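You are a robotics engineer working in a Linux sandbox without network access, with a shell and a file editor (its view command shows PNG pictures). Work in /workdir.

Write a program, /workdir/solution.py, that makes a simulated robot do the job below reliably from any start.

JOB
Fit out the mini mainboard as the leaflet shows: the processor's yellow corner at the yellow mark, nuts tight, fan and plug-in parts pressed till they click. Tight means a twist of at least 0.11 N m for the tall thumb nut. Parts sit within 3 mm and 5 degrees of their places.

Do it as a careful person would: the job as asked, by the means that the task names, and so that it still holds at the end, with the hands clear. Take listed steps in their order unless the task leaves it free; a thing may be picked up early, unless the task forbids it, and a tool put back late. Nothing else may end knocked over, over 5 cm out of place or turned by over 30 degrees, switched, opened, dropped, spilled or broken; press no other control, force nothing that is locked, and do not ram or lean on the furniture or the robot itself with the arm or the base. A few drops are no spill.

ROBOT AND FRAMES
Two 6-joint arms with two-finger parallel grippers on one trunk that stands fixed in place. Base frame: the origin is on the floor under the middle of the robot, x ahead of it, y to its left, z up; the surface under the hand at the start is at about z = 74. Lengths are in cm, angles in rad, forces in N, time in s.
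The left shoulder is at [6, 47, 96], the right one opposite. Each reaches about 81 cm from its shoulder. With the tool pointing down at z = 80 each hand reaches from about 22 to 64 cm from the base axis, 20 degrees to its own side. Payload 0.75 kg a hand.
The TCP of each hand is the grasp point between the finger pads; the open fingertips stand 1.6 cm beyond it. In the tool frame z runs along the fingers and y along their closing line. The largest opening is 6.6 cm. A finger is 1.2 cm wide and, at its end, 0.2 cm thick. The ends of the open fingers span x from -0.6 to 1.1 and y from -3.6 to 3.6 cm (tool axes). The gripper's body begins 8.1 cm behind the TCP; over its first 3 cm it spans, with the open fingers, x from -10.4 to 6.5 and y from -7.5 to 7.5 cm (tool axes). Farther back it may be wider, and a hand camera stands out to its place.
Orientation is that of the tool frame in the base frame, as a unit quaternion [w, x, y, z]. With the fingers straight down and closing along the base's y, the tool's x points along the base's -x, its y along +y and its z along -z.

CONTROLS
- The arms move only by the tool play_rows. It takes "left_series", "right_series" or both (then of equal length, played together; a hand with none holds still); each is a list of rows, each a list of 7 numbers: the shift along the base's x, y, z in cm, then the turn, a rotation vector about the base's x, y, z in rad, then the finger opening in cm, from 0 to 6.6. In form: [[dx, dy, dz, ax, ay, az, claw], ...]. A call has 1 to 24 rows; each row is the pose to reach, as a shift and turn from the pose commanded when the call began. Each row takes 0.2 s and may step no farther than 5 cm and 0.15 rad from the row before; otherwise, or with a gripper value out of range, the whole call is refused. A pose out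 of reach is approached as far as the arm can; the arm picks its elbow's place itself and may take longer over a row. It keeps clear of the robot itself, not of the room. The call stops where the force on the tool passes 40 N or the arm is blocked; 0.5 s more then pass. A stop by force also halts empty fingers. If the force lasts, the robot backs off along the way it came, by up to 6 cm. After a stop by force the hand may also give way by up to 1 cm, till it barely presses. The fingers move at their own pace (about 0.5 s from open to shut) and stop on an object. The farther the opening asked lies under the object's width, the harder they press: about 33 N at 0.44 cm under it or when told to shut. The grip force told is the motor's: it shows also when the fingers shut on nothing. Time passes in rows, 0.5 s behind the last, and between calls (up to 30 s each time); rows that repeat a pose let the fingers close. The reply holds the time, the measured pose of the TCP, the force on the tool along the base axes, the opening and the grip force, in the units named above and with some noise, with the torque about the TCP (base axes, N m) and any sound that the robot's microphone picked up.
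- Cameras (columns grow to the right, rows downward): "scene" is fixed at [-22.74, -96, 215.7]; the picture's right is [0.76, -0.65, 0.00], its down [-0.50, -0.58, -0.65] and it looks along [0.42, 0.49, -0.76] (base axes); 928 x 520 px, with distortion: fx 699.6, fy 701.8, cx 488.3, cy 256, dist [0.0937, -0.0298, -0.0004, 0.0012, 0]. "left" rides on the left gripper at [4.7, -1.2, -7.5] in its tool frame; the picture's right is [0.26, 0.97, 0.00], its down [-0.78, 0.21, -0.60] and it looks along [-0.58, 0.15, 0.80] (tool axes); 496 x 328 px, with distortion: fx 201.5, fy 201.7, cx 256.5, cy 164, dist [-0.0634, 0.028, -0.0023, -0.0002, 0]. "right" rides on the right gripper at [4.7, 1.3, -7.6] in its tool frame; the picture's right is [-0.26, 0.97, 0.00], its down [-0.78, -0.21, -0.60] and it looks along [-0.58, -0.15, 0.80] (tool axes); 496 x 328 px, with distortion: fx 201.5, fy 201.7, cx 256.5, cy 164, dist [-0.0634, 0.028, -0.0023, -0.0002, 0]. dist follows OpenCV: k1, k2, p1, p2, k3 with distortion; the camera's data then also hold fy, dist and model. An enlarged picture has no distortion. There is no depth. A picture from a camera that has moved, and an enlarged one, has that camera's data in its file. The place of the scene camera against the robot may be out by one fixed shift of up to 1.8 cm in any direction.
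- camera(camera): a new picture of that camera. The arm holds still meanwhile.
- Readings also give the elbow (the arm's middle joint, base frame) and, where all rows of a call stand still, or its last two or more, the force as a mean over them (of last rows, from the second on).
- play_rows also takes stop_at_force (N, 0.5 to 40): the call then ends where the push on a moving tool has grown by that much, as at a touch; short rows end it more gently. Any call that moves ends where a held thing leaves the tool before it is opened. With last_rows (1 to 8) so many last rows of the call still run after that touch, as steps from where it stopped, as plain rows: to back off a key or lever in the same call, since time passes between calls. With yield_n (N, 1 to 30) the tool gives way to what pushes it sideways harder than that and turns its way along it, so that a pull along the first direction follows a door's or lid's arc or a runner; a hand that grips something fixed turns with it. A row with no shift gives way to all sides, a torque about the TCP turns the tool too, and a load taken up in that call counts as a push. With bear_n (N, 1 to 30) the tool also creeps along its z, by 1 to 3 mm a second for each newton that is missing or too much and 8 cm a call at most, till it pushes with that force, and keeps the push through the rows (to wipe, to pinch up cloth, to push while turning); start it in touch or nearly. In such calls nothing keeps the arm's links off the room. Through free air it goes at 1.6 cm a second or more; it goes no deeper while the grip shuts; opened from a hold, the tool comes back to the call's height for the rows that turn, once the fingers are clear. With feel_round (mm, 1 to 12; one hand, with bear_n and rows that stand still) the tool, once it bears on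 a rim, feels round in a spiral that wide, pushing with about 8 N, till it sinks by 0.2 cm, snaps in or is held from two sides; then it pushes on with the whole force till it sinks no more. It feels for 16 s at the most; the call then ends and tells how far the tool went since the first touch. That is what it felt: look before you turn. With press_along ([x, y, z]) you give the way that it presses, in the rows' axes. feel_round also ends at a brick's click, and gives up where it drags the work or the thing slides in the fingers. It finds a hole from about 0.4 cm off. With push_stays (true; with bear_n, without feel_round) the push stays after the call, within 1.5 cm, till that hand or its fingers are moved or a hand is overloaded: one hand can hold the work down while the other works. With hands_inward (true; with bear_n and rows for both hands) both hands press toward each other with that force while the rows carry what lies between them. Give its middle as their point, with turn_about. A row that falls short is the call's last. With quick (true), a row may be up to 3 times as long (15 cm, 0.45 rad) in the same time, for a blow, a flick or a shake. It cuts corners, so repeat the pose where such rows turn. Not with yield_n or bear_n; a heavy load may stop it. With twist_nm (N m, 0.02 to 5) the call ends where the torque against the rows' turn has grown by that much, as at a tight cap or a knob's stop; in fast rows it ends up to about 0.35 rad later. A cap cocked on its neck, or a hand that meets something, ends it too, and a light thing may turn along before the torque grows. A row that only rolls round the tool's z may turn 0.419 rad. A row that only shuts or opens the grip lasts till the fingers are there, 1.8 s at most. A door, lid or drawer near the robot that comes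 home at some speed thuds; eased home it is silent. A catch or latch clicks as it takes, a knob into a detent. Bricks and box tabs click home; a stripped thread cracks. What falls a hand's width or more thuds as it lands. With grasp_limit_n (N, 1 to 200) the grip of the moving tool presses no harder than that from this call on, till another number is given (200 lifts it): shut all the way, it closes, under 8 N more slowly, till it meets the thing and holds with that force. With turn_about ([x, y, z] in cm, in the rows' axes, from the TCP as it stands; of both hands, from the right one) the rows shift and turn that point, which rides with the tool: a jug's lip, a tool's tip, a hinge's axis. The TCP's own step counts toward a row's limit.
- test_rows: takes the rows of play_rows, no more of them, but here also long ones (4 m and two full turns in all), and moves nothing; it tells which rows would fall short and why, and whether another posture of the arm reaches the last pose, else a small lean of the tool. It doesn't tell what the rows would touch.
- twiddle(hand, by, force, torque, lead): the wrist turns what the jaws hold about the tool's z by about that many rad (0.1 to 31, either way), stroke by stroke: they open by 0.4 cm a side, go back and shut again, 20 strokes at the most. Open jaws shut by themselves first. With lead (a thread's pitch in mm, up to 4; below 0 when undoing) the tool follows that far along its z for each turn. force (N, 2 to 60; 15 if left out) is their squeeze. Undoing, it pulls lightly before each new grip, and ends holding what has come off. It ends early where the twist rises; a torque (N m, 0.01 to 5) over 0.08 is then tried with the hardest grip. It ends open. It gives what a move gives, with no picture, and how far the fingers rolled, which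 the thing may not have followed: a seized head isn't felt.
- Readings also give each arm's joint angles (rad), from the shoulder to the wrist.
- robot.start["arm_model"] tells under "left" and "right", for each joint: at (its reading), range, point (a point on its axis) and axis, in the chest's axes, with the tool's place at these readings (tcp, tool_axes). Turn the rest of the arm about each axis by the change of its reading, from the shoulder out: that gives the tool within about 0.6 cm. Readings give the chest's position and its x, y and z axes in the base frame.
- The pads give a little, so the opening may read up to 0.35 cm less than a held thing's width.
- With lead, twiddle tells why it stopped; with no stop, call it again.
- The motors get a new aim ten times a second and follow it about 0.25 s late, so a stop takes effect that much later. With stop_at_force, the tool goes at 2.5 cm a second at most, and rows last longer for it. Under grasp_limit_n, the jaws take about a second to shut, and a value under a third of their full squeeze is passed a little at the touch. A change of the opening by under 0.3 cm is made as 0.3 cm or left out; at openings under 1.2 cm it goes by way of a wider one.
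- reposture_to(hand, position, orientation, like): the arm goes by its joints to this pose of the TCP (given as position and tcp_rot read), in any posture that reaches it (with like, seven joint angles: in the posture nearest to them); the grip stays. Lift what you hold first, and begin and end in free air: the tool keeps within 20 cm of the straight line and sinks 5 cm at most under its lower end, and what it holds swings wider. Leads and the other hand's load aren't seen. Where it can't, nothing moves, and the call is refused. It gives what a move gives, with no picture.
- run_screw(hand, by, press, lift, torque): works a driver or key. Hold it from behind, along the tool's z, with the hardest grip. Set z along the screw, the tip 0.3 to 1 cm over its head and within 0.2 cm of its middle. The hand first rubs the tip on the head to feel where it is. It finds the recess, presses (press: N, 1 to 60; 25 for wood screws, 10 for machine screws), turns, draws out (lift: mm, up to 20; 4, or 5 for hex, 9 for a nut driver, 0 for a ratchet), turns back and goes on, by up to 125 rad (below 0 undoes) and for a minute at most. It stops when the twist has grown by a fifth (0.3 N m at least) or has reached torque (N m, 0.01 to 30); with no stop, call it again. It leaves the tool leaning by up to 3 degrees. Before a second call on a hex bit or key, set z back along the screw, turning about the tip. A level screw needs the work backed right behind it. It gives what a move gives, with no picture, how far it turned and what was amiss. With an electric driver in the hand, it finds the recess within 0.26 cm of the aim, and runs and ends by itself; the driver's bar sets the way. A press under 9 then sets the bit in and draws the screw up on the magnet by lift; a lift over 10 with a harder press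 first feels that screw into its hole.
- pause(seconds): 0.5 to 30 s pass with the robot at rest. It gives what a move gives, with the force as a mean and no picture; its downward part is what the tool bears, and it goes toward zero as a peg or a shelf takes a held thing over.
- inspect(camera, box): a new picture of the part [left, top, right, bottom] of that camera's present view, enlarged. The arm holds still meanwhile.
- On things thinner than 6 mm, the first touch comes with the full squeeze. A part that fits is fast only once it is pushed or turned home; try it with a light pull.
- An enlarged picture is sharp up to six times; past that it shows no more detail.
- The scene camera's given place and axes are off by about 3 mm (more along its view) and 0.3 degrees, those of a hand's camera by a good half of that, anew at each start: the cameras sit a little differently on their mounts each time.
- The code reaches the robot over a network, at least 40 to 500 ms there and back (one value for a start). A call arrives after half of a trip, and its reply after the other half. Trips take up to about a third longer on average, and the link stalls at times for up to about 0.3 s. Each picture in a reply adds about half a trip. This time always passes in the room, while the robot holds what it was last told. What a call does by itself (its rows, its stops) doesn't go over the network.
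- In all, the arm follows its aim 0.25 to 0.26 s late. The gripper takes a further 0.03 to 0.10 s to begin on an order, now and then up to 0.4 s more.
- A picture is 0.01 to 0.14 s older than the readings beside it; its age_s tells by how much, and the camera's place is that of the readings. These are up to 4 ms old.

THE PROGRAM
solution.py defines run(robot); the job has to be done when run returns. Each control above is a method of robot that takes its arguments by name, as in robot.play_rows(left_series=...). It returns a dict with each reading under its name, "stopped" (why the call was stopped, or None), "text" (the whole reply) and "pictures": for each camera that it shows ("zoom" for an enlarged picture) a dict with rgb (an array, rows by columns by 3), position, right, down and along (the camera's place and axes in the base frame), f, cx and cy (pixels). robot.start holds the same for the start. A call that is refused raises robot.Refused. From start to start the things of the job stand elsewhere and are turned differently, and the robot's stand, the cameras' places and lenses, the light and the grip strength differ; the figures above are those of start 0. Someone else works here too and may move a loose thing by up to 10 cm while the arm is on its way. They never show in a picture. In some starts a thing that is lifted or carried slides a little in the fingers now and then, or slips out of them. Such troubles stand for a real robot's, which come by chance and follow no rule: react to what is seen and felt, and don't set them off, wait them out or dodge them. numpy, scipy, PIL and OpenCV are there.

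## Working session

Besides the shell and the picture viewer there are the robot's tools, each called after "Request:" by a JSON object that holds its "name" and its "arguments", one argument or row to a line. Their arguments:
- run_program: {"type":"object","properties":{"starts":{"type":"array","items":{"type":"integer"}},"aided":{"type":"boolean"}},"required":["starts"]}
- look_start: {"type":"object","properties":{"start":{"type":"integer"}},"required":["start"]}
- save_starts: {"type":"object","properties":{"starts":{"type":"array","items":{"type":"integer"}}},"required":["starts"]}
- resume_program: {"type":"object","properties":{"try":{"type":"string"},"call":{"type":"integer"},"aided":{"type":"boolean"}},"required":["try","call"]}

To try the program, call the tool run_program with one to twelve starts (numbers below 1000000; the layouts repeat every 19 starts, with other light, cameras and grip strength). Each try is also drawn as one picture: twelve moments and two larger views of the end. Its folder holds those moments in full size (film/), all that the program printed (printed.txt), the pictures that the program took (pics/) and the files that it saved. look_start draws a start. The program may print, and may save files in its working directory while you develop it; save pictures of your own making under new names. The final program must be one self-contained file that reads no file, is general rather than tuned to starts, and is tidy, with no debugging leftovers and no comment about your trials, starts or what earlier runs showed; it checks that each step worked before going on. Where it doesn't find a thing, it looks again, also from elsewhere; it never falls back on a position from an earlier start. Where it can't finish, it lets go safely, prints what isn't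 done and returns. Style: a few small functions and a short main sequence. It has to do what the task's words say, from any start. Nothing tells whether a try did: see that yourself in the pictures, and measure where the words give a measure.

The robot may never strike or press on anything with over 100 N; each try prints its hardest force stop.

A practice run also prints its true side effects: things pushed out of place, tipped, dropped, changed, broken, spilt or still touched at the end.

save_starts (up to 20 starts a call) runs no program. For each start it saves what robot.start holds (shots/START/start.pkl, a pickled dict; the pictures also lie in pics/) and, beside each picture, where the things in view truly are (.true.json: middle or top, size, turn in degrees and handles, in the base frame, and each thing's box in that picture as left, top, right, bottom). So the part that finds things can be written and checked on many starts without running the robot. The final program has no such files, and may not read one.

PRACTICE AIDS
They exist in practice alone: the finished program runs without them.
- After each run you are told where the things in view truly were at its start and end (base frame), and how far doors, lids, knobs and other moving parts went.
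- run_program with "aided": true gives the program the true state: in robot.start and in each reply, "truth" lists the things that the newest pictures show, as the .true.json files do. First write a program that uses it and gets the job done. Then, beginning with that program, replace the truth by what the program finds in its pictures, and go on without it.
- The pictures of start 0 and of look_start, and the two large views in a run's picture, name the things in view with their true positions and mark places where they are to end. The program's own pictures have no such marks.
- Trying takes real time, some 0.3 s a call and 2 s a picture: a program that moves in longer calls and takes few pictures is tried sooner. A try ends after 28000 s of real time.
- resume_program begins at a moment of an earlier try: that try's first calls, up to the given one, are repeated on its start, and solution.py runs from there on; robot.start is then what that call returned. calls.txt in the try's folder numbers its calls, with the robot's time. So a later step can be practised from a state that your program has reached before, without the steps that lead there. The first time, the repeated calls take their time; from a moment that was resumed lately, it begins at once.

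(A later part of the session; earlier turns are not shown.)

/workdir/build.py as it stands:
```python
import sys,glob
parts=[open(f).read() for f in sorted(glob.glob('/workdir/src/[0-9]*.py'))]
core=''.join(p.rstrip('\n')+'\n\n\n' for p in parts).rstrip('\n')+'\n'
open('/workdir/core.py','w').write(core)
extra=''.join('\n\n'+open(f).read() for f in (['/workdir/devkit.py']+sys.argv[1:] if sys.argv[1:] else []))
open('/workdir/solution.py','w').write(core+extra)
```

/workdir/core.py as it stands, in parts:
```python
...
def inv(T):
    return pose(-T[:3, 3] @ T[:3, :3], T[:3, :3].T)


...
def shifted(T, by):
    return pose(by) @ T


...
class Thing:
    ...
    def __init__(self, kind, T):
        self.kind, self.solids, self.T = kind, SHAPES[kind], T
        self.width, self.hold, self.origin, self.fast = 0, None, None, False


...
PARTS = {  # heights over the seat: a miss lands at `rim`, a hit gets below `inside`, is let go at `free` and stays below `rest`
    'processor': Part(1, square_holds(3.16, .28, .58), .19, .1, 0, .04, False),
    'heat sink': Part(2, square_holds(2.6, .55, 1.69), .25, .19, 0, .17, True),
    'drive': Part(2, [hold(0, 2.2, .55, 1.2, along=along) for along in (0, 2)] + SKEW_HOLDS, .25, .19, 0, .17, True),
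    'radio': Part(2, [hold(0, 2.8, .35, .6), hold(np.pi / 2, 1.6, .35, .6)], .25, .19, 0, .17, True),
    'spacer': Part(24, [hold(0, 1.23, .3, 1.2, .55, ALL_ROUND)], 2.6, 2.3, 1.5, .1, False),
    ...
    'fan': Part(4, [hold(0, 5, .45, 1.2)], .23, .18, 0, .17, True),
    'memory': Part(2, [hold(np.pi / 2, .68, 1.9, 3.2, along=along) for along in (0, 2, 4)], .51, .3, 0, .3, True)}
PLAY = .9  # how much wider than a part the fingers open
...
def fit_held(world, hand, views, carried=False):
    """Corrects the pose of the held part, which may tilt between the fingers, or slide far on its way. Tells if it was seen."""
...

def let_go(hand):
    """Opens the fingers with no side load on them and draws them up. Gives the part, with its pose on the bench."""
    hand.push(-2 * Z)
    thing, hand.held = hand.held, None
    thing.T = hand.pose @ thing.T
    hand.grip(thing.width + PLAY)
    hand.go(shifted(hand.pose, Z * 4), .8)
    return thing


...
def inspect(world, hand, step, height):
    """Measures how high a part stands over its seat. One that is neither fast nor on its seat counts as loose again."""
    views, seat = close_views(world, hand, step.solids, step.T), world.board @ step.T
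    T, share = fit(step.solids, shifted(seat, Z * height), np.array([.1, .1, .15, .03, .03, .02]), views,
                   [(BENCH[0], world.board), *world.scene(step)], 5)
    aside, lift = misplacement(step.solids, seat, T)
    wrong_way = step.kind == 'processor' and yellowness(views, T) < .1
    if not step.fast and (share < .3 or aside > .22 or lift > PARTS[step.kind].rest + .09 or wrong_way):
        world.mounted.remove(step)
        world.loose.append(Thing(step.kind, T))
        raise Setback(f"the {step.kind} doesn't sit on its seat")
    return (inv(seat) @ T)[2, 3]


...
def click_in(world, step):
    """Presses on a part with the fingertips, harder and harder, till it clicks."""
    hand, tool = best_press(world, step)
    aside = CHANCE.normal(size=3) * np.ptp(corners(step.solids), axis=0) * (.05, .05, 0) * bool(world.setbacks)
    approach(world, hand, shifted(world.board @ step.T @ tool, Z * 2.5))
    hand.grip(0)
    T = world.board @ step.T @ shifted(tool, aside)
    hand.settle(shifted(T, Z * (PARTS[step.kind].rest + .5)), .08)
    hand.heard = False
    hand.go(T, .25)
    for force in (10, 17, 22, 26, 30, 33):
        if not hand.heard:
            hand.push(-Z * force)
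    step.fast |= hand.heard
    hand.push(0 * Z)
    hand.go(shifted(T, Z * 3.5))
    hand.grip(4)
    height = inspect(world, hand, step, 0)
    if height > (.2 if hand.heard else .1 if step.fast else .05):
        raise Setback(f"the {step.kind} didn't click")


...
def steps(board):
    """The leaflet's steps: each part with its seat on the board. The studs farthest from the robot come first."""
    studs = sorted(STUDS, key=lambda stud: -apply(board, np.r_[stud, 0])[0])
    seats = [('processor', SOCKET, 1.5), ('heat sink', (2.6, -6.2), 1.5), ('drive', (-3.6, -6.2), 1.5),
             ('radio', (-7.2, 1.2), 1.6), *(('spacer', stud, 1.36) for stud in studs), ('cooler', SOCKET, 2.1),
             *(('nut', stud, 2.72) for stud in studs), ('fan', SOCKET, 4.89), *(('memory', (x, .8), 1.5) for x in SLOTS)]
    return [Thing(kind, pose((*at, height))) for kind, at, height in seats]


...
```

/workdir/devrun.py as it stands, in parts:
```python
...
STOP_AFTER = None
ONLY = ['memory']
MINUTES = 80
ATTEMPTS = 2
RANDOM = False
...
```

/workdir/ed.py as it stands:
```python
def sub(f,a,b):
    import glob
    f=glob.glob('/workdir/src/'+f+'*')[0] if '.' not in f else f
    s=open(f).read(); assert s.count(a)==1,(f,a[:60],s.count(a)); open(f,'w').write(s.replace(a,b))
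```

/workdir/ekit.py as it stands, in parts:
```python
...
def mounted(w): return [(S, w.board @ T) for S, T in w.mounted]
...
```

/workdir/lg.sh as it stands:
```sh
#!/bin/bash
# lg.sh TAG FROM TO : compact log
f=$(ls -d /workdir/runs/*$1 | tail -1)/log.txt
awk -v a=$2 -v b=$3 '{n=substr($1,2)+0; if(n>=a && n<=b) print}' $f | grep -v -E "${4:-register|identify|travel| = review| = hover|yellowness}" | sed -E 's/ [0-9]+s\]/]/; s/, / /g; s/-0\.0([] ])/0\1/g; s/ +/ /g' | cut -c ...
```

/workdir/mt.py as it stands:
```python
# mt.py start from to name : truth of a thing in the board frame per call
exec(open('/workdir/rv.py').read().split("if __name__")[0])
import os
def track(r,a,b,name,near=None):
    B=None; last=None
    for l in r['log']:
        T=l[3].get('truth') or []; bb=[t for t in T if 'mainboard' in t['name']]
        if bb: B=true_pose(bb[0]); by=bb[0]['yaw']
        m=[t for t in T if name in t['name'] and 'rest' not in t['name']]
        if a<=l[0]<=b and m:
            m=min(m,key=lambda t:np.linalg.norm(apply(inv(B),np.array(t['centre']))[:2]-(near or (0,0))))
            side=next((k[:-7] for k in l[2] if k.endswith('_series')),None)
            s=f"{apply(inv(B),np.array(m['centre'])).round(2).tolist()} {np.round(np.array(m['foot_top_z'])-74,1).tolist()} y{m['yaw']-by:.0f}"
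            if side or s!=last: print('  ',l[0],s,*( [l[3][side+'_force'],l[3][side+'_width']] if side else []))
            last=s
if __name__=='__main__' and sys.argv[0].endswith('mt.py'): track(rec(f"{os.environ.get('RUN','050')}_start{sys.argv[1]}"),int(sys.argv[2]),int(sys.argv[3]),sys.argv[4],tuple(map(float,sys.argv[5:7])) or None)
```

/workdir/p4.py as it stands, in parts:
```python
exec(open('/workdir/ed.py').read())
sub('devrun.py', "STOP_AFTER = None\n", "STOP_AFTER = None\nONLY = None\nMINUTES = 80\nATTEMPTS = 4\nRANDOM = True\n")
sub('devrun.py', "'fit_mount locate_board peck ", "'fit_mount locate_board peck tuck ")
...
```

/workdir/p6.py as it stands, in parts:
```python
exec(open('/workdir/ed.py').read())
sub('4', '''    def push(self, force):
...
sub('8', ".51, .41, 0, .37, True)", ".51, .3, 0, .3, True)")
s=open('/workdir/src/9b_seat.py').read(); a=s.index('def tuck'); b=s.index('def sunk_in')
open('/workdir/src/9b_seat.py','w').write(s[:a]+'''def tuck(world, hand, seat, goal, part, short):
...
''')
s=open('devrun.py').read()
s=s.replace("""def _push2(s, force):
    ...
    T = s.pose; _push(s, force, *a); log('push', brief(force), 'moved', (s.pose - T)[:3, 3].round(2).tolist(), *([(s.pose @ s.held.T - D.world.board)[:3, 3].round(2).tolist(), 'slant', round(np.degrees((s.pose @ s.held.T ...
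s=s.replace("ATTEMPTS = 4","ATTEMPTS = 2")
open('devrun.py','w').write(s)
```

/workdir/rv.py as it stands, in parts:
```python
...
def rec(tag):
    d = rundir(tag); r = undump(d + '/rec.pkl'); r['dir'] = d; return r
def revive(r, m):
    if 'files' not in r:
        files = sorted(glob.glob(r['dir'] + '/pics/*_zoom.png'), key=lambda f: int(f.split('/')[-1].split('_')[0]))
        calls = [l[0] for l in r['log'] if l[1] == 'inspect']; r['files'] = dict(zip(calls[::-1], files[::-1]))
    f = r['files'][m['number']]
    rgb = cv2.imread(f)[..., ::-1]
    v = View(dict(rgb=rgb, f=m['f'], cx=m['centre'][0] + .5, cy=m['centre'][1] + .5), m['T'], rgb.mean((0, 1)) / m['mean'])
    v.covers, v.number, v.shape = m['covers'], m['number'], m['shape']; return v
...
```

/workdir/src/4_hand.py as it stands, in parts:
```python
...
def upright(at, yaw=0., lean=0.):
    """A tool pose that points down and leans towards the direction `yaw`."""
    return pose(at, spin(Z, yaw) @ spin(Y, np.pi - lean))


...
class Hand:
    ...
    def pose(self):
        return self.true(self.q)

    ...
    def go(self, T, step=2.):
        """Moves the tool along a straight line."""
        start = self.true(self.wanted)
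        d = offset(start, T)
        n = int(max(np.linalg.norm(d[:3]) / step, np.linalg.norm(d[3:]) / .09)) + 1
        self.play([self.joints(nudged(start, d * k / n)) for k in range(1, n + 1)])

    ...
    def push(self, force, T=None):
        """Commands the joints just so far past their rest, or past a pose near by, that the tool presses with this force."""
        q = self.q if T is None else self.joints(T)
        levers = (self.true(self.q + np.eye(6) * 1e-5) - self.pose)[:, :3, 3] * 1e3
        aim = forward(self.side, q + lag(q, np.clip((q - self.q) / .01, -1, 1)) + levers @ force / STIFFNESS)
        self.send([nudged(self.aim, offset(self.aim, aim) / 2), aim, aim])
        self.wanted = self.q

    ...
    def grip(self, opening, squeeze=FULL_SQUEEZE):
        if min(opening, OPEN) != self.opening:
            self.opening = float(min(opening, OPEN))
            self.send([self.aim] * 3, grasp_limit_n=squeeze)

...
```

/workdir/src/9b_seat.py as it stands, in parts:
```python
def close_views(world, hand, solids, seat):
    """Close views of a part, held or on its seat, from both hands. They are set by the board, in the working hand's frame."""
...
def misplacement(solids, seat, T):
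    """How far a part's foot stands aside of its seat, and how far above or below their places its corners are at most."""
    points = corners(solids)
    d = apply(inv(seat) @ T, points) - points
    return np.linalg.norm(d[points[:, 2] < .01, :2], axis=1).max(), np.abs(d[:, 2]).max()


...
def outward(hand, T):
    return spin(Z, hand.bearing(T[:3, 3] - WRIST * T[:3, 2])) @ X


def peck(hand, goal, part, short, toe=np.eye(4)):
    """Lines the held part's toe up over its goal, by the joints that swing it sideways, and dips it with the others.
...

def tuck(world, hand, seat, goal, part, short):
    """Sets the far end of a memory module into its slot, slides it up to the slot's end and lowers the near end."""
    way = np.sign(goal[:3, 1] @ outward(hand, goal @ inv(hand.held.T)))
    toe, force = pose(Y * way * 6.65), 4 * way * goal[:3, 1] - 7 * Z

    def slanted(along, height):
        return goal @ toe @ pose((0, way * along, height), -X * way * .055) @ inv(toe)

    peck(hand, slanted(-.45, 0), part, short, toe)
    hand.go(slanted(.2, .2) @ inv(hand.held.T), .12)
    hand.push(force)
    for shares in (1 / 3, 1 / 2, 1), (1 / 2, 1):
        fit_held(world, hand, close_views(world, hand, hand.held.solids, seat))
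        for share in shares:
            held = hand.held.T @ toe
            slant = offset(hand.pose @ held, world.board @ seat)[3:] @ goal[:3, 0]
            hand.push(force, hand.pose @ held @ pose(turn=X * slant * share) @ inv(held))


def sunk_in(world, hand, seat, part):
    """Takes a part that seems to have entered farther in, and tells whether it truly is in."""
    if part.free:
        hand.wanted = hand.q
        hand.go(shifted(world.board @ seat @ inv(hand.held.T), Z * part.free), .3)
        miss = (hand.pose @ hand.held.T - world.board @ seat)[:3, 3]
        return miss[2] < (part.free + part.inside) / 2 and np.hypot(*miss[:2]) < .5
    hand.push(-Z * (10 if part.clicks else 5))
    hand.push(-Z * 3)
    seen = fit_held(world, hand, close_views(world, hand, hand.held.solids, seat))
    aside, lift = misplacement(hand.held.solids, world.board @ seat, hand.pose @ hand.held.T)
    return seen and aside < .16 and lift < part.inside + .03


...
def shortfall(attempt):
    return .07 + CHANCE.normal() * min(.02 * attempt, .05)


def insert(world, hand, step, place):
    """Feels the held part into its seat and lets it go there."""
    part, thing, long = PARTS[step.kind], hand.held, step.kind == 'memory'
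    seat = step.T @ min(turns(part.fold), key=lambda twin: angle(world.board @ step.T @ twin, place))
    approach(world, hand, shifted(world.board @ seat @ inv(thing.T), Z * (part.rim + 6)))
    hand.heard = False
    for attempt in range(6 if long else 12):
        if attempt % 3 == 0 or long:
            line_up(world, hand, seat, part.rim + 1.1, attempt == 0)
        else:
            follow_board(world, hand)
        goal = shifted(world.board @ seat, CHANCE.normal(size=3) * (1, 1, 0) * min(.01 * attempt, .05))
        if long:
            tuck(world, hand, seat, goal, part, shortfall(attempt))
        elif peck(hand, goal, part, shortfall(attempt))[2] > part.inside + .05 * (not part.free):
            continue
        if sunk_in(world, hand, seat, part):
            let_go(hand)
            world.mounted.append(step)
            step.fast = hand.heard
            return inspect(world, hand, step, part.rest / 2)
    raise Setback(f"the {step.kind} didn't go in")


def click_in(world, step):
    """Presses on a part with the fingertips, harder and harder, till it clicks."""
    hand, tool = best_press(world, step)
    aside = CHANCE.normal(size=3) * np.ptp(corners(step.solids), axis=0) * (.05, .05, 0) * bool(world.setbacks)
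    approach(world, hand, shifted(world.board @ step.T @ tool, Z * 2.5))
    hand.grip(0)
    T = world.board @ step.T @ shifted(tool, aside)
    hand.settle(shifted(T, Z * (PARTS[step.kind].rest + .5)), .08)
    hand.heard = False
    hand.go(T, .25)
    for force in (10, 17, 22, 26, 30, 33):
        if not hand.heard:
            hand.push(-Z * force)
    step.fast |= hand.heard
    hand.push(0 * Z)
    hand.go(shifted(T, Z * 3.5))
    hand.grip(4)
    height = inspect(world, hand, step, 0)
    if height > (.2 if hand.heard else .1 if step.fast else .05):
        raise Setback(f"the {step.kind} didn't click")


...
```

```bash
cd /workdir; RUN=052 python3 mt.py 59 170 193 memory 5 0.8 | tail -12;  ./lg.sh 052_start59 181 193 | grep -E "settle|push|best_press"; RUN=052 python3 mt.py 62 165 177 memory 5 0.8 | tail -7; ./lg.sh 052_start62 166 176 | grep -E "push|grip|mispl"; grep -l "memory" e2*.py e1*.py | tr '\n' ' '
```

```text
   176 [4.87, 0.76, 3.6] [1.9, 5.2] y0 [0.3, 0.8, -2.4] 1.48
   181 [4.87, 0.76, 3.6] [1.9, 5.2] y0 [0.7, 1.1, 1.1] 1.48
   182 [4.87, 0.76, 3.6] [1.9, 5.2] y0 [2.0, 0.8, 0.9] 1.48
   183 [4.87, 0.76, 3.6] [1.9, 5.2] y0 [-3.6, 4.0, -0.1] 1.25
   184 [4.87, 0.76, 3.6] [1.9, 5.2] y0 [-0.3, -1.4, -0.1] 1.48
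   187 [4.87, 0.76, 3.6] [1.9, 5.2] y0 [-2.3, 1.4, -0.6] 0.0
   188 [4.87, 0.76, 3.6] [1.9, 5.2] y0 [-0.1, -1.3, 1.8] 0.0
   189 [5.07, 0.77, 3.6] [1.9, 5.2] y0 [0.9, -4.3, 4.9] 0.0
   190 [5.17, 0.77, 3.6] [1.9, 5.2] y0 [-0.1, 1.7, 9.2] 0.0
   191 [5.27, 0.78, 3.5] [1.8, 5.2] y0 [5.1, -5.2, 16.6] 0.0
   192 [5.47, 0.79, 3.4] [1.8, 5.1] y0 [4.5, -4.3, 20.3] 0.0
   193 [5.96, -0.59, 2.4] [2.0, 2.7] y126 [-0.6, -4.8, 13.4] 0.0
[188] settle left <53.00 1.08 81.47 y177 t31> 0.080 -> [-0.047 0.015 -0.049]
[190] push [0 0 -10.0] moved [0 -0.02 -0.02] read [-0.1 1.7 9.2] 
[191] push [0 0 -17.0] moved [-0.03 -0.32 -0.11] read [5.1 -5.2 16.6] 
[192] push [0 0 -22.0] moved [-0.03 -0.38 -0.12] read [4.5 -4.3 20.3] 
[193] push [0 0 -26.0] moved [-2.9 -1.39 -3.39] read [-0.6 -4.8 13.4] 
   165 [4.9, 0.8, 3.7] [1.9, 5.4] y180 [0.9, 4.2, 6.3] 0.57
   166 [4.9, 0.8, 3.6] [1.9, 5.3] y180 [-5.6, -2.6, 6.5] 0.57
   167 [4.9, 0.8, 3.6] [1.9, 5.3] y180 [2.4, 2.7, 11.3] 0.57
   168 [4.9, 0.8, 3.6] [1.9, 5.2] y180 [5.3, 5.1, 4.9] 0.57
   173 [4.9, 0.8, 3.6] [2.0, 5.3] y180 [-4.7, -5.7, -1.7] 0.57
   174 [4.7, 0.8, 3.6] [1.9, 5.3] y180 [3.8, 3.4, -0.2] 1.47
   175 [4.1, 0.7, 2.5] [2.0, 3.1] y156 [2.0, 1.7, 0.2] 1.47
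[166] push [3.0 0.005 -9.009] moved [-0.03 -0.03 -0.05] read [-5.6 -2.6 6.5] 
[167] push [0 0 -10.0] moved [-0.02 -0.02 -0.03] read [2.4 2.7 11.3] 
[168] push [0 0 -3.0] moved [-0.02 -0.02 0.0] read [5.3 5.1 4.9] 
[172] misplacement () <49.67 -6.20 75.50 y-90 t0> <49.68 -6.10 75.87 y-90 t0> -> (0.098 0.374)
[173] push [0 0 -2.0] moved [-0.09 -0.06 0.1] read [-4.7 -5.7 -1.7] 
[174] grip right 1.47 -> 1.47 0.0
e21.py e19.py 
```

```bash
cd /workdir; for s in 62 64; do awk '/insert/{f=1} f' runs/053_start$s/log.txt | awk '/peck/{n++} n==1 || n==2' | grep -E "peck|push|fit_about|misplace" | head -14 | sed -E 's/ [0-9]+s\]/]/; s/ +/ /g; s/, / /g; s/push \[[^]]*\]/P/; s/<-0.00.*t0>//' | cut -c1-130; grep -m1 "= hover" runs/053_start$s/log.txt | cut -c1-120; done; grep -o "memory module middle[^;]*" runs/049_start61/*.txt | tail -2; ls runs/049_start61
```

```text
[155] peck right <49.11 -6.22 75.85 y90 t3> 0.070  -> [-0.032 -0.008 0.26]
[157] P moved [0.01 0.0 -0.02] [0.66 -4.96 2.09] slant 3.6 read [-6.3 -3.9 4.4] 
[161] fit#79 fit_about memory [159 160] share 0.58 moved [0.02 0.02 0.04] [0.2 0.2 0.0]
[162] P moved [0.0 -0.0 0.0] [0.73 -4.95 2.13] slant 3.8 read [0.1 1.4 5.5] 
[163] P moved [-0.0 0.01 -0.04] [0.76 -4.95 2.08] slant 3.5 read [-1.3 1.6 5.4] 
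[164] P moved [-0.03 0.0 -0.01] [0.78 -4.95 2.05] slant 2.7 read [3.7 5.8 4.6] 
[168] fit#83 fit_about memory [166 167] share 0.58 moved [-0.02 0.01 0.03] [0.9 0.3 0.2]
[169] P moved [0.01 -0.0 -0.02] [0.76 -4.95 2.04] slant 3.1 read [2.8 5.7 5.4] 
[170] P moved [-0.05 0.01 0.01] [0.79 -4.95 2.02] slant 1.8 read [2.6 4.5 5.9] 
[171] P moved [-0.01 -0.01 0.0] [0.78 -4.96 2.02] slant 1.8 read [1.4 -0.1 9.3] 
[172] P moved [0.01 -0.0 -0.01] [0.79 -4.95 2.01] slant 1.8 read [2.0 2.6 3.5] 
[176] fit#87 fit_about memory [174 175] share 0.61 moved [-0.02 0.0 0.06] [1.7 0.3 -0.0]
[176] misplacement () <49.49 -6.24 75.46 y90 t0> <49.41 -6.21 76.01 y90 t4> -> (0.113 0.956)
[181] fit#91 fit_about memory [179 180] share 0.61 moved [0.01 0.01 0.0] [-0.2 -0.4 -0.0]
[116 147s]   = hover (right memory <-0.00 -0.08 3.66 y90 t13> ())
[136] peck right <39.64 5.83 75.85 y1 t3> 0.070 <0.00 6.65 0.00 y0 t0> -> [-0.045 -0.111 0.004]
[138] P moved [0.04 -0.05 -0.11] [5.09 0.72 2.01] slant -3.5 read [-3.4 -8.0 3.7] 
[142] fit#49 fit_about memory [140 141] share 0.61 moved [0.01 0.05 0.0] [0.5 0.0 0.6]
[143] P moved [-0.01 -0.09 -0.11] [5.09 0.83 1.9] slant -2.1 read [2.1 1.5 5.2] 
[144] P moved [-0.01 -0.01 -0.02] [5.08 0.9 1.89] slant -0.9 read [4.3 4.3 5.8] 
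[145] P moved [-0.0 -0.02 -0.01] [5.09 0.93 1.89] slant -0.1 read [3.1 4.3 5.0] 
[149] fit#53 fit_about memory [147 148] share 0.59 moved [0.01 -0.05 0.0] [-2.2 0.1 -0.2]
[150] P moved [0.01 -0.08 -0.03] [5.1 0.86 1.89] slant -1.1 read [3.1 2.8 6.6] 
[151] P moved [-0.02 -0.03 -0.01] [5.09 0.89 1.89] slant -0.2 read [0.5 -0.5 3.2] 
[152] P moved [-0.01 0.0 -0.03] [5.08 0.91 1.87] slant 0.0 read [1.2 1.2 10.1] 
[153] P moved [0.01 -0.01 0.0] [5.09 0.88 1.86] slant -0.2 read [1.4 3.0 4.1] 
[157] fit#57 fit_about memory [155 156] share 0.68 moved [-0.0 -0.05 0.0] [-1.8 0.0 -0.3]
[157] misplacement () <39.63 6.23 75.48 y1 t0> <39.73 6.24 75.83 y1 t2> -> (0.202 0.584)
[162] fit#61 fit_about memory [160 161] share 0.60 moved [-0.01 -0.01 -0.01] [-0.2 0.4 0.1]
[116 180s]   = hover (right memory <-0.00 -0.60 3.55 y90 t15> ())
calls.txt
ck0.pkl
ck1280.pkl
ck1435.pkl
ck154.pkl
ck1578.pkl
ck1688.pkl
ck2416.pkl
ck399.pkl
ck461.pkl
ck540.pkl
ck574.pkl
ck58.pkl
ck607.pkl
ck651.pkl
ck693.pkl
ck732.pkl
ck927.pkl
film
film.png
log.txt
pics
printed.txt
rec.pkl
solution.py
```

```bash
cd /workdir; RUN=053 python3 mt.py 62 157 173 memory 5 0.8 | sed -n '1p;4p;7p';  RUN=049 python3 mt.py 61 2416 2600 memory 6 0.8 | tail -22 | awk 'NR%2==0'; python3 - <<'E'
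exec(open('/workdir/rv.py').read().split("if __name__")[0])
ims=[]
for tag,k in (('053_start62',87),):
    r=rec(tag); f=r['fits'][k]
    for m in f['views']:
        v=revive(r,m); im=cv2.imread(r['files'][m['number']]); im=(255*(im/255.)**.6).astype(np.uint8)
        ims.append(cv2.resize(im,None,fx=1.6,fy=1.6,interpolation=cv2.INTER_CUBIC))
cv2.imwrite('tmp/a.png',np.hstack(ims[:2]))
E
```

```text
   157 [5.0, 0.9, 3.7] [1.7, 5.8] y0 [-6.3, -3.9, 4.4] 0.57
   164 [5.0, 0.9, 3.7] [1.6, 5.7] y0 [3.7, 5.8, 4.6] 0.57
   171 [5.0, 0.9, 3.7] [1.6, 5.7] y0 [1.4, -0.1, 9.3] 0.57
   2417 [4.79, 0.68, 3.8] [2.0, 5.6] y180 [-0.4, -0.3, -0.2] 6.61
   2419 [3.46, 2.46, 2.5] [1.1, 3.9] y0 [-1.1, 0.3, -0.6] 0.58
   2422 [3.46, 2.46, 2.5] [1.1, 3.9] y0 [-1.7, -1.4, 7.1] 0.58
   2424 [3.46, 2.46, 2.5] [1.1, 3.9] y0 [-1.1, -0.3, -0.1] 1.48
   2426 [3.46, 2.46, 2.5] [1.1, 3.9] y0 [1.3, -0.6, 0.6] 1.48
```

View /workdir/tmp/a.png

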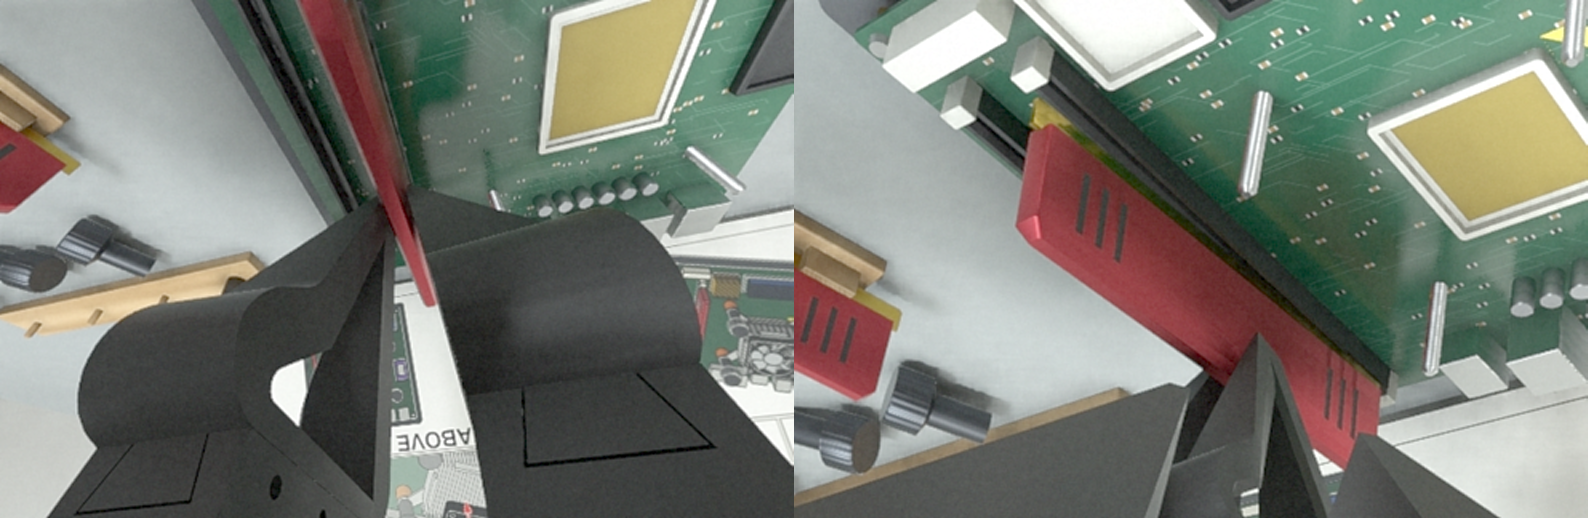

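```bash
cd /workdir; cat > p7.py <<'E'
exec(open('/workdir/ed.py').read())
sub('8', ".51, .3, 0, .3, True)", ".41, .17, 0, .85, True)")
sub('9c', "(x, .8), 1.5)", "(x, .8), 1.6)")
sub('7', "self.width, self.hold, self.origin, self.fast = 0, None, None, False", "self.width, self.hold, self.origin, self.fast, self.toe = 0, None, None, False, np.zeros(3)")
s=open('/workdir/src/9b_seat.py').read(); a=s.index('def tuck'); b=s.index('def sunk_in')
open('/workdir/src/9b_seat.py','w').write(s[:a]+'''def tuck(world, hand, step, goal, short):
    """Sets a memory module's far end into the slot and slides it up to the slot's end. Sunk there, it holds the module upright."""
    part, way = PARTS[step.kind], np.sign(goal[:3, 1] @ outward(hand, goal @ inv(hand.held.T)))
    seat, toe, force = inv(world.board) @ goal, pose(Y * way * 6.65), 5 * way * goal[:3, 1] - 6 * Z
    step.toe, held = way * seat[:3, 1], hand.held.T @ toe

    def slanted(T, by):
        return T @ pose(turn=-X * way * by)

    peck(hand, slanted(goal @ toe @ pose(-Y * way * .45), .055) @ inv(toe), part, short, toe)
    hand.go(slanted(goal @ toe @ pose((0, way * .2, .1)), .055) @ inv(held), .12)
    hand.push(force)
    for _ in range(2):
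        hand.push(force, slanted(hand.pose @ held, -.018) @ inv(held))
    hand.push(-7 * Z)
    seen = fit_held(world, hand, close_views(world, hand, hand.held.solids, seat))
    aside, lift = misplacement(hand.held.solids, world.board @ seat, hand.pose @ hand.held.T)
    return seen and aside < .2 and lift < part.rest and (hand.pose @ hand.held.T @ toe - world.board @ seat @ toe)[2, 3] < part.inside


'''+s[b:])
sub('9b', '''        if long:
            tuck(world, hand, seat, goal, part, shortfall(attempt))
        elif peck(hand, goal, part, shortfall(attempt))[2] > part.inside + .05 * (not part.free):
            continue
        if sunk_in(world, hand, seat, part):
''', '''        if long:
            entered = tuck(world, hand, step, goal, shortfall(attempt))
        else:
            entered = peck(hand, goal, part, shortfall(attempt))[2] < part.inside + .05 * (not part.free)
            entered = entered and sunk_in(world, hand, seat, part)
        if entered:
''')
sub('9b', '''    hand.grip(0)
    T = world.board @ step.T @ shifted(tool, aside)
''', '''    hand.grip(.35 * (step.kind == 'memory'))  # a narrow ridge centres itself between the tips
    T = world.board @ step.T @ shifted(tool, aside + step.toe)
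''')
sub('9b', "            hand.push(-Z * force)\n", "            hand.push(-Z * force, shifted(T, Z * (hand.pose - T)[2, 3]))\n")
s=open('devrun.py').read()
s=s.replace("MINUTES = 80","MINUTES = 11")
open('devrun.py','w').write(s)
E
python3 p7.py; python3 build.py devrun.py; python3 -c "import solution"
```

```text
(no output)
```

Request:
{"name": "run_program", "arguments": {
  "starts": [58,59,62,64,69],
  "aided": true
}}

```text
start 58: the program ran to its end; ended at 346 s after 258 calls; force stops 0; side effects: none; picture: runs/054_start58/film.png
truly, at the start (base frame, cm): green mainboard middle [42.7, 7.2, 76.0], turned 1.0 degrees; processor middle [42.9, 22.3, 75.7], turned -107.0 degrees; low cooler middle [48.1, 32.6, 75.5], turned 84.0 degrees; orange spacer middle [30.2, 26.0, 74.6], turned 93.0 degrees; orange spacer middle [60.4, 39.0, 74.6], turned -14.0 degrees; orange spacer middle [30.0, 33.5, 74.6], turned -79.0 degrees; orange spacer middle [29.4, 21.7, 74.6], turned 93.0 degrees; tall thumb nut middle [46.4, -8.4, 75.0], turned 53.0 degrees; tall thumb nut middle [50.0, -16.4, 75.8], turned -71.0 degrees; tall thumb nut middle [57.6, -20.0, 75.0], turned 8.0 degrees; tall thumb nut middle [62.9, -26.3, 75.0], turned 103.0 degrees; red memory module middle [35.7, -5.9, 76.2], turned -101.0 degrees; red memory module middle [34.9, -10.0, 76.2], turned -101.0 degrees; small fan middle [36.1, 32.1, 74.6], turned -101.0 degrees; blue drive middle [42.3, -20.2, 74.6], turned -128.0 degrees; gold heat sink middle [32.9, -21.8, 74.8], turned -123.0 degrees
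truly, at the end (base frame, cm): green mainboard middle [42.7, 7.3, 76.0], turned 1.0 degrees; processor middle [42.9, 22.3, 75.7], turned -107.0 degrees; low cooler middle [48.1, 32.6, 75.5], turned 84.0 degrees; orange spacer middle [30.2, 26.0, 74.6], turned 93.0 degrees; orange spacer middle [60.4, 39.0, 74.6], turned -14.0 degrees; orange spacer middle [30.0, 33.5, 74.6], turned -79.0 degrees; orange spacer middle [29.4, 21.7, 74.6], turned 93.0 degrees; tall thumb nut middle [46.4, -8.4, 75.0], turned 53.0 degrees; tall thumb nut middle [50.0, -16.4, 75.8], turned -71.0 degrees; tall thumb nut middle [57.6, -20.0, 75.0], turned 8.0 degrees; red memory module middle [47.4, 8.2, 77.1], turned -179.0 degrees; red memory module middle [50.1, 8.2, 77.1], turned -179.0 degrees; small fan middle [36.1, 32.1, 74.6], turned -101.0 degrees; blue drive middle [42.3, -20.2, 74.6], turned -128.0 degrees; gold heat sink middle [32.9, -21.8, 74.8], turned -123.0 degrees; purple radio module middle [51.6, -30.9, 74.7], turned 67.0 degrees
The board is fitted out.
setbacks [] gave up [] calls 258 min 8

start 59: the program ran to its end; ended at 377 s after 330 calls; force stops 0; side effects: none; picture: runs/054_start59/film.png
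truly, at the start (base frame, cm): green mainboard middle [52.6, 6.0, 76.0], turned -93.0 degrees; processor middle [43.0, 26.4, 75.7], turned -65.0 degrees; low cooler middle [53.2, 22.2, 75.5], turned -86.0 degrees; orange spacer middle [44.6, 32.3, 74.6], turned 66.0 degrees; orange spacer middle [66.5, 36.1, 74.6], turned 152.0 degrees; orange spacer middle [42.9, 41.9, 74.6], turned 2.0 degrees; orange spacer middle [40.1, 5.7, 74.6], turned -154.0 degrees; tall thumb nut middle [59.2, -7.9, 75.3], turned 165.0 degrees; tall thumb nut middle [61.2, -12.1, 76.4], turned -90.0 degrees; tall thumb nut middle [55.4, -16.9, 75.0], turned 53.0 degrees; tall thumb nut middle [56.9, -32.7, 75.0], turned 44.0 degrees; red memory module middle [47.7, -6.9, 76.2], turned -90.0 degrees; red memory module middle [47.7, -11.1, 76.2], turned -90.0 degrees; small fan middle [52.0, 34.0, 74.6], turned 107.0 degrees; blue drive middle [46.3, -23.6, 74.6], turned -2.0 degrees; gold heat sink middle [43.8, 19.8, 74.8], turned 152.0 degrees
truly, at the end (base frame, cm): green mainboard middle [52.5, 6.0, 76.0], turned -94.0 degrees; processor middle [43.0, 26.4, 75.7], turned -65.0 degrees; low cooler middle [53.2, 22.2, 75.5], turned -86.0 degrees; orange spacer middle [44.6, 32.3, 74.6], turned 66.0 degrees; orange spacer middle [66.5, 36.1, 74.6], turned 152.0 degrees; orange spacer middle [42.9, 41.9, 74.6], turned 2.0 degrees; orange spacer middle [40.1, 5.7, 74.6], turned -154.0 degrees; tall thumb nut middle [59.2, -7.9, 75.3], turned 165.0 degrees; tall thumb nut middle [61.2, -12.1, 76.4], turned -90.0 degrees; tall thumb nut middle [55.4, -16.9, 75.0], turned 53.0 degrees; tall thumb nut middle [56.9, -32.7, 75.0], turned 44.0 degrees; red memory module middle [53.0,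 0.8, 77.2], turned -94.0 degrees; red memory module middle [52.8, -1.5, 77.1], turned -94.0 degrees; small fan middle [52.0, 34.0, 74.6], turned 107.0 degrees; blue drive middle [46.3, -23.6, 74.6], turned -2.0 degrees; gold heat sink middle [43.8, 19.8, 74.8], turned 152.0 degrees
The board is fitted out.
setbacks [] gave up [] calls 330 min 9

start 62: the program ran to its end; ended at 365 s after 294 calls; force stops 1, the hardest at 45 N; side effects: none; picture: runs/054_start62/film.png
truly, at the start (base frame, cm): green mainboard middle [48.6, -1.4, 76.0], turned -90.0 degrees; processor middle [35.6, 12.4, 75.7], turned -78.0 degrees; low cooler middle [51.6, 15.7, 75.5], turned -86.0 degrees; orange spacer middle [43.4, 18.7, 74.6], turned -144.0 degrees; orange spacer middle [47.7, 29.0, 74.6], turned -48.0 degrees; orange spacer middle [36.9, 23.3, 74.6], turned 134.0 degrees; orange spacer middle [56.8, 32.1, 74.6], turned 65.0 degrees; tall thumb nut middle [56.2, -17.3, 76.4], turned -90.0 degrees; tall thumb nut middle [52.2, -21.2, 75.0], turned 25.0 degrees; tall thumb nut middle [51.6, -26.6, 74.9], turned 146.0 degrees; tall thumb nut middle [52.5, -32.1, 75.0], turned 122.0 degrees; red memory module middle [41.6, -19.4, 76.2], turned -79.0 degrees; red memory module middle [42.4, -23.6, 76.2], turned -79.0 degrees; small fan middle [48.2, 35.8, 74.6], turned 42.0 degrees; blue drive middle [38.9, -39.3, 74.6], turned -115.0 degrees; gold heat sink middle [65.3, -30.6, 74.8], turned 19.0 degrees
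truly, at the end (base frame, cm): green mainboard middle [48.3, -2.1, 76.0], turned -92.0 degrees; processor middle [35.6, 12.4, 75.7], turned -78.0 degrees; low cooler middle [51.6, 15.7, 75.5], turned -86.0 degrees; orange spacer middle [43.4, 18.7, 74.6], turned -144.0 degrees; orange spacer middle [47.7, 29.0, 74.6], turned -48.0 degrees; orange spacer middle [36.9, 23.3, 74.6], turned 134.0 degrees; orange spacer middle [56.8, 32.1, 74.6], turned 65.0 degrees; tall thumb nut middle [52.2, -21.2, 75.0], turned 25.0 degrees; tall thumb nut middle [51.6, -26.6, 74.9], turned 146.0 degrees; tall thumb nut middle [52.5, -32.1, 75.0], turned 122.0 degrees; red memory module middle [48.8, -9.2, 77.1], turned -92.0 degrees; red memory module middle [48.9, -7.5, 77.2], turned -92.0 degrees; small fan middle [48.2, 35.8, 74.6], turned 42.0 degrees; blue drive middle [38.9, -39.3, 74.6], turned -115.0 degrees; gold heat sink middle [65.3, -30.6, 74.8], turned 19.0 degrees; purple radio module middle [39.2, -31.1, 74.7], turned -161.0 degrees
The board is fitted out.
setbacks ["the memory didn't click", 'the right arm was stopped: stopped in ro'] gave up ['memory'] calls 294 min 8

start 64: the program ran to its end; ended at 380 s after 249 calls; force stops 0; side effects: none; picture: runs/054_start64/film.png
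truly, at the start (base frame, cm): green mainboard middle [34.7, 5.3, 76.0], turned 0.0 degrees; processor middle [33.5, 20.9, 75.7], turned -104.0 degrees; low cooler middle [44.1, 21.6, 75.5], turned -74.0 degrees; orange spacer middle [50.9, 11.7, 74.6], turned 175.0 degrees; orange spacer middle [28.1, 33.0, 74.6], turned 13.0 degrees; orange spacer middle [48.4, 40.4, 74.6], turned 50.0 degrees; orange spacer middle [36.5, 32.9, 74.6], turned 144.0 degrees; tall thumb nut middle [51.4, -1.6, 75.0], turned -172.0 degrees; tall thumb nut middle [47.4, -6.5, 75.0], turned -80.0 degrees; tall thumb nut middle [62.9, -19.3, 75.0], turned -134.0 degrees; tall thumb nut middle [68.7, -19.3, 75.0], turned 82.0 degrees; red memory module middle [36.0, -9.4, 76.2], turned -85.0 degrees; red memory module middle [36.4, -13.6, 76.2], turned -85.0 degrees; small fan middle [49.9, 48.1, 74.6], turned -72.0 degrees; blue drive middle [65.1, -29.6, 74.6], turned -37.0 degrees; gold heat sink middle [52.2, -29.8, 74.8], turned 160.0 degrees
truly, at the end (base frame, cm): green mainboard middle [34.7, 5.2, 76.0], turned 0.0 degrees; processor middle [33.5, 20.9, 75.7], turned -104.0 degrees; low cooler middle [44.1, 21.6, 75.5], turned -74.0 degrees; orange spacer middle [50.9, 11.7, 74.6], turned 175.0 degrees; orange spacer middle [28.1, 33.0, 74.6], turned 13.0 degrees; orange spacer middle [48.4, 40.4, 74.6], turned 50.0 degrees; orange spacer middle [36.5, 32.9, 74.6], turned 144.0 degrees; tall thumb nut middle [51.4, -1.6, 75.0], turned -172.0 degrees; tall thumb nut middle [47.4, -6.5, 75.0], turned -80.0 degrees; red memory module middle [42.1, 6.0, 77.2], turned 0.0 degrees; red memory module middle [39.9, 6.0, 77.1], turned 180.0 degrees; small fan middle [49.9, 48.1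, 74.6], turned -72.0 degrees; blue drive middle [65.1, -29.6, 74.6], turned -37.0 degrees; gold heat sink middle [52.2, -29.8, 74.8], turned 160.0 degrees; purple radio module middle [37.7, -26.6, 74.7], turned 37.0 degrees; processor rest middle [33.5, 20.9, 74.7], turned -104.0 degrees
The board is fitted out.
setbacks [] gave up [] calls 249 min 8

start 69: the program ran to its end; ended at 279 s after 233 calls; force stops 0; side effects: none; picture: runs/054_start69/film.png
truly, at the start (base frame, cm): green mainboard middle [44.7, -11.4, 76.0], turned -89.0 degrees; processor middle [42.3, 4.2, 75.7], turned -67.0 degrees; low cooler middle [60.7, 20.1, 75.5], turned -145.0 degrees; orange spacer middle [48.9, 6.6, 74.6], turned 31.0 degrees; orange spacer middle [46.7, 29.6, 74.6], turned 133.0 degrees; orange spacer middle [43.5, 19.2, 74.6], turned -32.0 degrees; orange spacer middle [50.7, 19.1, 74.6], turned 108.0 degrees; tall thumb nut middle [54.9, -27.8, 75.8], turned 36.0 degrees; tall thumb nut middle [56.2, -32.1, 76.4], turned -90.0 degrees; tall thumb nut middle [48.6, -35.1, 75.0], turned 161.0 degrees; tall thumb nut middle [42.8, -44.8, 75.0], turned -77.0 degrees; red memory module middle [43.2, -27.9, 76.2], turned -93.0 degrees; red memory module middle [43.0, -32.1, 76.2], turned -93.0 degrees; small fan middle [44.3, 12.5, 74.6], turned -127.0 degrees; blue drive middle [66.3, -41.6, 74.6], turned -10.0 degrees; gold heat sink middle [42.4, -37.8, 74.8], turned 135.0 degrees
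truly, at the end (base frame, cm): green mainboard middle [44.6, -11.4, 76.0], turned -90.0 degrees; processor middle [42.3, 4.2, 75.7], turned -67.0 degrees; low cooler middle [60.7, 20.1, 75.5], turned -145.0 degrees; orange spacer middle [48.9, 6.6, 74.6], turned 31.0 degrees; orange spacer middle [46.7, 29.6, 74.6], turned 133.0 degrees; orange spacer middle [43.5, 19.2, 74.6], turned -32.0 degrees; orange spacer middle [50.7, 19.1, 74.6], turned 108.0 degrees; tall thumb nut middle [56.2, -32.1, 76.4], turned -90.0 degrees; tall thumb nut middle [48.6, -35.1, 75.0], turned 161.0 degrees; tall thumb nut middle [42.8, -44.8, 75.0], turned -77.0 degrees; red memory module middle [45.4, -15.4, 76.3], turned 90.0 degrees; red memory module middle [45.5, -18.7, 77.2], turned -90.0 degrees; small fan middle [44.3, 12.5, 74.6], turned -127.0 degrees; blue drive middle [66.3, -41.6, 74.6], turned -10.0 degrees; gold heat sink middle [42.4, -37.8, 74.8], turned 135.0 degrees; purple radio module middle [34.5, -23.9, 74.7], turned -156.0 degrees
The board is fitted out.
setbacks ["the memory doesn't sit on its seat", 'no way was found to take the memory'] gave up ['memory'] calls 233 min 7
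```

```bash
cd /workdir; for d in runs/054_start*; do echo $d $(grep -E "misplacement|tuck|push.*HEARD|click_in|= inspect|push .*-(17|22|26|30|33)" $d/log.txt | sed -E 's/.* t([0-9]+)> -> \(([0-9.]+) ([0-9.-]+)\)/\1:\2,\3/; s/.*tuck.*-> (.).*/\1/; s/.*click_in.*/|/; s/.*= inspect/h/; s/.*push \[-?0.0, -?0.0, (-?[0-9]+).*read[^H]*(H?).*/\1\2/' | tr '\n' ' ' | cut -c1-420); done; n=$(grep -m1 "!! click_in" runs/054_start62/log.txt | sed -E 's/\[([0-9]+).*/\1/'); RUN=054 python3 mt.py 62 $((n-20)) $n memory 5 0.8 | tail -12; n=$(grep -m1 "!! inspect" runs/054_start69/log.txt | sed -E 's/\[([0-9]+).*/\1/'); RUN=054 python3 mt.py 69 $((n-32)) $n memory 5 0.8 | tail -18
```

```text
runs/054_start58 2:0.019,0.493 T 2:0.020,0.515 h 0.288 | -17 -22H 0H 4:0.227,0.049 h 0.016 3:0.068,0.612 T 3:0.135,0.689 h 0.402 | -17 -22H 0H 3:0.083,0.155 h -0.010
runs/054_start59 1:0.124,0.428 T 1:0.110,0.426 h 0.326 | -17H 0H 3:0.160,0.173 h -0.129 1:0.259,0.409 F 1:0.463,0.429 F 1:0.477,0.272 F 1:0.172,0.567 F 2:0.142,0.657 T 2:0.021,0.612 h 0.338 | -17 -22H 0H 3:0.111,0.049 h 0.022
runs/054_start62 4:0.099,0.780 T 4:0.084,0.701 h 0.359 | -17 -22H 0H 3:0.208,0.377 h 0.244 | 0H | -17 -22 -26 | 3:0.108,0.635 T 3:0.101,0.625 h 0.352 | -17 -22H 0H 5:0.239,0.213 h -0.169
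runs/054_start64 3:0.222,0.685 F 3:0.136,0.617 T 4:0.196,0.707 h 0.364 | -17 -22 -26H 0H 4:0.252,0.183 h -0.084 4:0.097,0.712 T 4:0.089,0.712 h 0.361 | -17 -22 -26H 0H 2:0.053,0.131 h -0.069
runs/054_start69 3:0.095,0.695 T 0:0.011,0.459 3:0.089,0.614 T 2:0.073,0.600 h 0.337 | -17 -22H 0H 2:0.064,0.159 h -0.112
   160 [4.9, 0.9, 3.6] [1.5, 5.6] y0 [0.4, -0.3, -1.8] 1.47
   165 [4.9, 0.9, 3.6] [1.5, 5.6] y0 [-1.0, -2.2, -0.5] 1.47
   168 [4.9, 0.9, 3.6] [1.5, 5.6] y0 [1.8, 2.7, 0.3] 0.35
   169 [4.9, 0.9, 3.6] [1.5, 5.6] y0 [-4.8, -5.5, 0.2] 0.35
   170 [4.8, 0.9, 3.6] [1.5, 5.7] y0 [0.9, 1.6, 3.9] 0.37
   171 [4.8, 0.9, 3.6] [1.5, 5.6] y0 [1.3, 1.3, 8.7] 0.4
   172 [4.9, 0.9, 3.5] [1.5, 5.5] y0 [-1.6, -0.1, 18.2] 0.4
   173 [5.0, 0.8, 3.1] [1.5, 4.8] y0 [3.7, 3.6, 12.8] 0.62
   174 [5.0, 0.8, 3.2] [1.5, 4.8] y0 [4.4, 5.7, 0.9] 0.59
   175 [4.98, 0.77, 4.5] [2.7, 6.1] y0 [4.8, 7.1, -11.6] 0.64
   176 [5.38, 0.79, 3.2] [1.4, 5.0] y0 [0.0, 1.5, -1.2] 4.03
   125 [16.47, -1.79, 2.2] [0.6, 3.9] y-4 [0.1, -0.3, 1.3] 1.54
   126 [16.57, -1.79, 2.2] [0.6, 3.9] y-4 [-0.9, 0.4, 2.4] 0.59
   127 [16.67, -1.89, 6.1] [4.4, 7.8] y-4 [-0.6, 0.1, -1.9] 0.59
   128 [5.01, 0.71, 9.5] [7.8, 11.2] y0 [-0.3, 0.7, -1.3] 0.59
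   129 [5.01, 0.71, 9.5] [7.8, 11.2] y0 [0.5, -1.8, 0.2] 1.19
   132 [5.11, 0.81, 4.7] [3.0, 6.4] y0 [0.3, 0.8, 1.4] 0.59
   134 [5.11, 0.81, 4.6] [2.9, 6.3] y0
   135 [5.21, 0.81, 4.6] [2.9, 6.3] y0
   137 [5.1, 0.21, 4.5] [2.4, 6.5] y-1 [-3.9, -2.2, 0.3] 0.59
   138 [5.01, 0.31, 3.6] [1.5, 5.7] y-1 [-3.2, -2.0, 0.1] 0.59
   139 [5.02, 0.91, 3.8] [1.7, 5.9] y-1 [-6.4, -3.4, 2.2] 0.59
   140 [5.02, 0.91, 3.8] [1.7, 5.9] y0 [-4.2, -1.3, 1.8] 0.59
   141 [5.02, 0.91, 3.7] [1.7, 5.6] y0 [0.6, 3.6, 3.0] 0.59
   142 [5.02, 0.91, 3.7] [1.7, 5.6] y0 [1.5, 2.2, 3.4] 0.59
   143 [5.02, 0.91, 3.7] [1.7, 5.6] y0 [-0.8, -0.5, 5.1] 0.59
   148 [5.02, 0.91, 3.7] [1.7, 5.6] y0 [0.9, 2.2, 1.6] 0.59
   149 [4.72, 0.92, 3.9] [1.9, 5.9] y0 [1.7, 0.8, 0.4] 1.47
   150 [4.02, 0.83, 2.3] [1.7, 2.9] y180 [-1.2, 0.9, -2.0] 1.47
```

```bash
cd /workdir; cat > p8.py <<'E'
exec(open('/workdir/ed.py').read())
sub('8', ".41, .17, 0, .85, True)", ".51, .27, 0, .95, True)")
sub('9c', "(x, .8), 1.6)", "(x, .8), 1.5)")
sub('9b', "pose((0, way * .2, .1))", "pose((0, way * .2, .17))")
sub('9_', '''def let_go(hand):''', '''def let_go(hand, force=2):''')
sub('9_', "    hand.push(-2 * Z)\n", "    hand.push(-force * Z)\n")
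sub('9b', "            let_go(hand)\n", "            let_go(hand, 8 if long else 2)\n")
sub('9b', '''    hand.grip(.35 * (step.kind == 'memory'))  # a narrow ridge centres itself between the tips
''', '''    parted = .3 * (step.kind == 'memory')  # a narrow ridge centres itself between the tips
    hand.grip(parted)
''')
sub('9b', '''    hand.push(0 * Z)
    hand.go(shifted(T, Z * 3.5))
''', '''    hand.push(0 * Z)
    hand.grip(5 * parted)
    hand.go(shifted(T, Z * 3.5))
''')
sub('9b', '''    if not step.fast and (share < .3 or aside > .22 or lift > PARTS[step.kind].rest + .09 or wrong_way):
        world.mounted.remove(step)
''', '''    amiss = share < .3 or aside > .25 or lift > PARTS[step.kind].rest + .09 or wrong_way
    if (share > .5 and aside > .45 and step.kind != 'nut') if step.fast else amiss:
        world.mounted.remove(step)
        step.fast = False
''')
sub('9b', "One that is neither fast nor on its seat counts as loose again.", "One that is off its seat counts as loose again.")
s=open('devrun.py').read()
s=s.replace("MINUTES = 11","MINUTES = 85").replace("ONLY = ['memory']","ONLY = None").replace("ATTEMPTS = 2","ATTEMPTS = 4")
open('devrun.py','w').write(s)
E
python3 p8.py; python3 build.py devrun.py; python3 -c "import solution"; cp -r src src_055
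```

```text
(no output)
```

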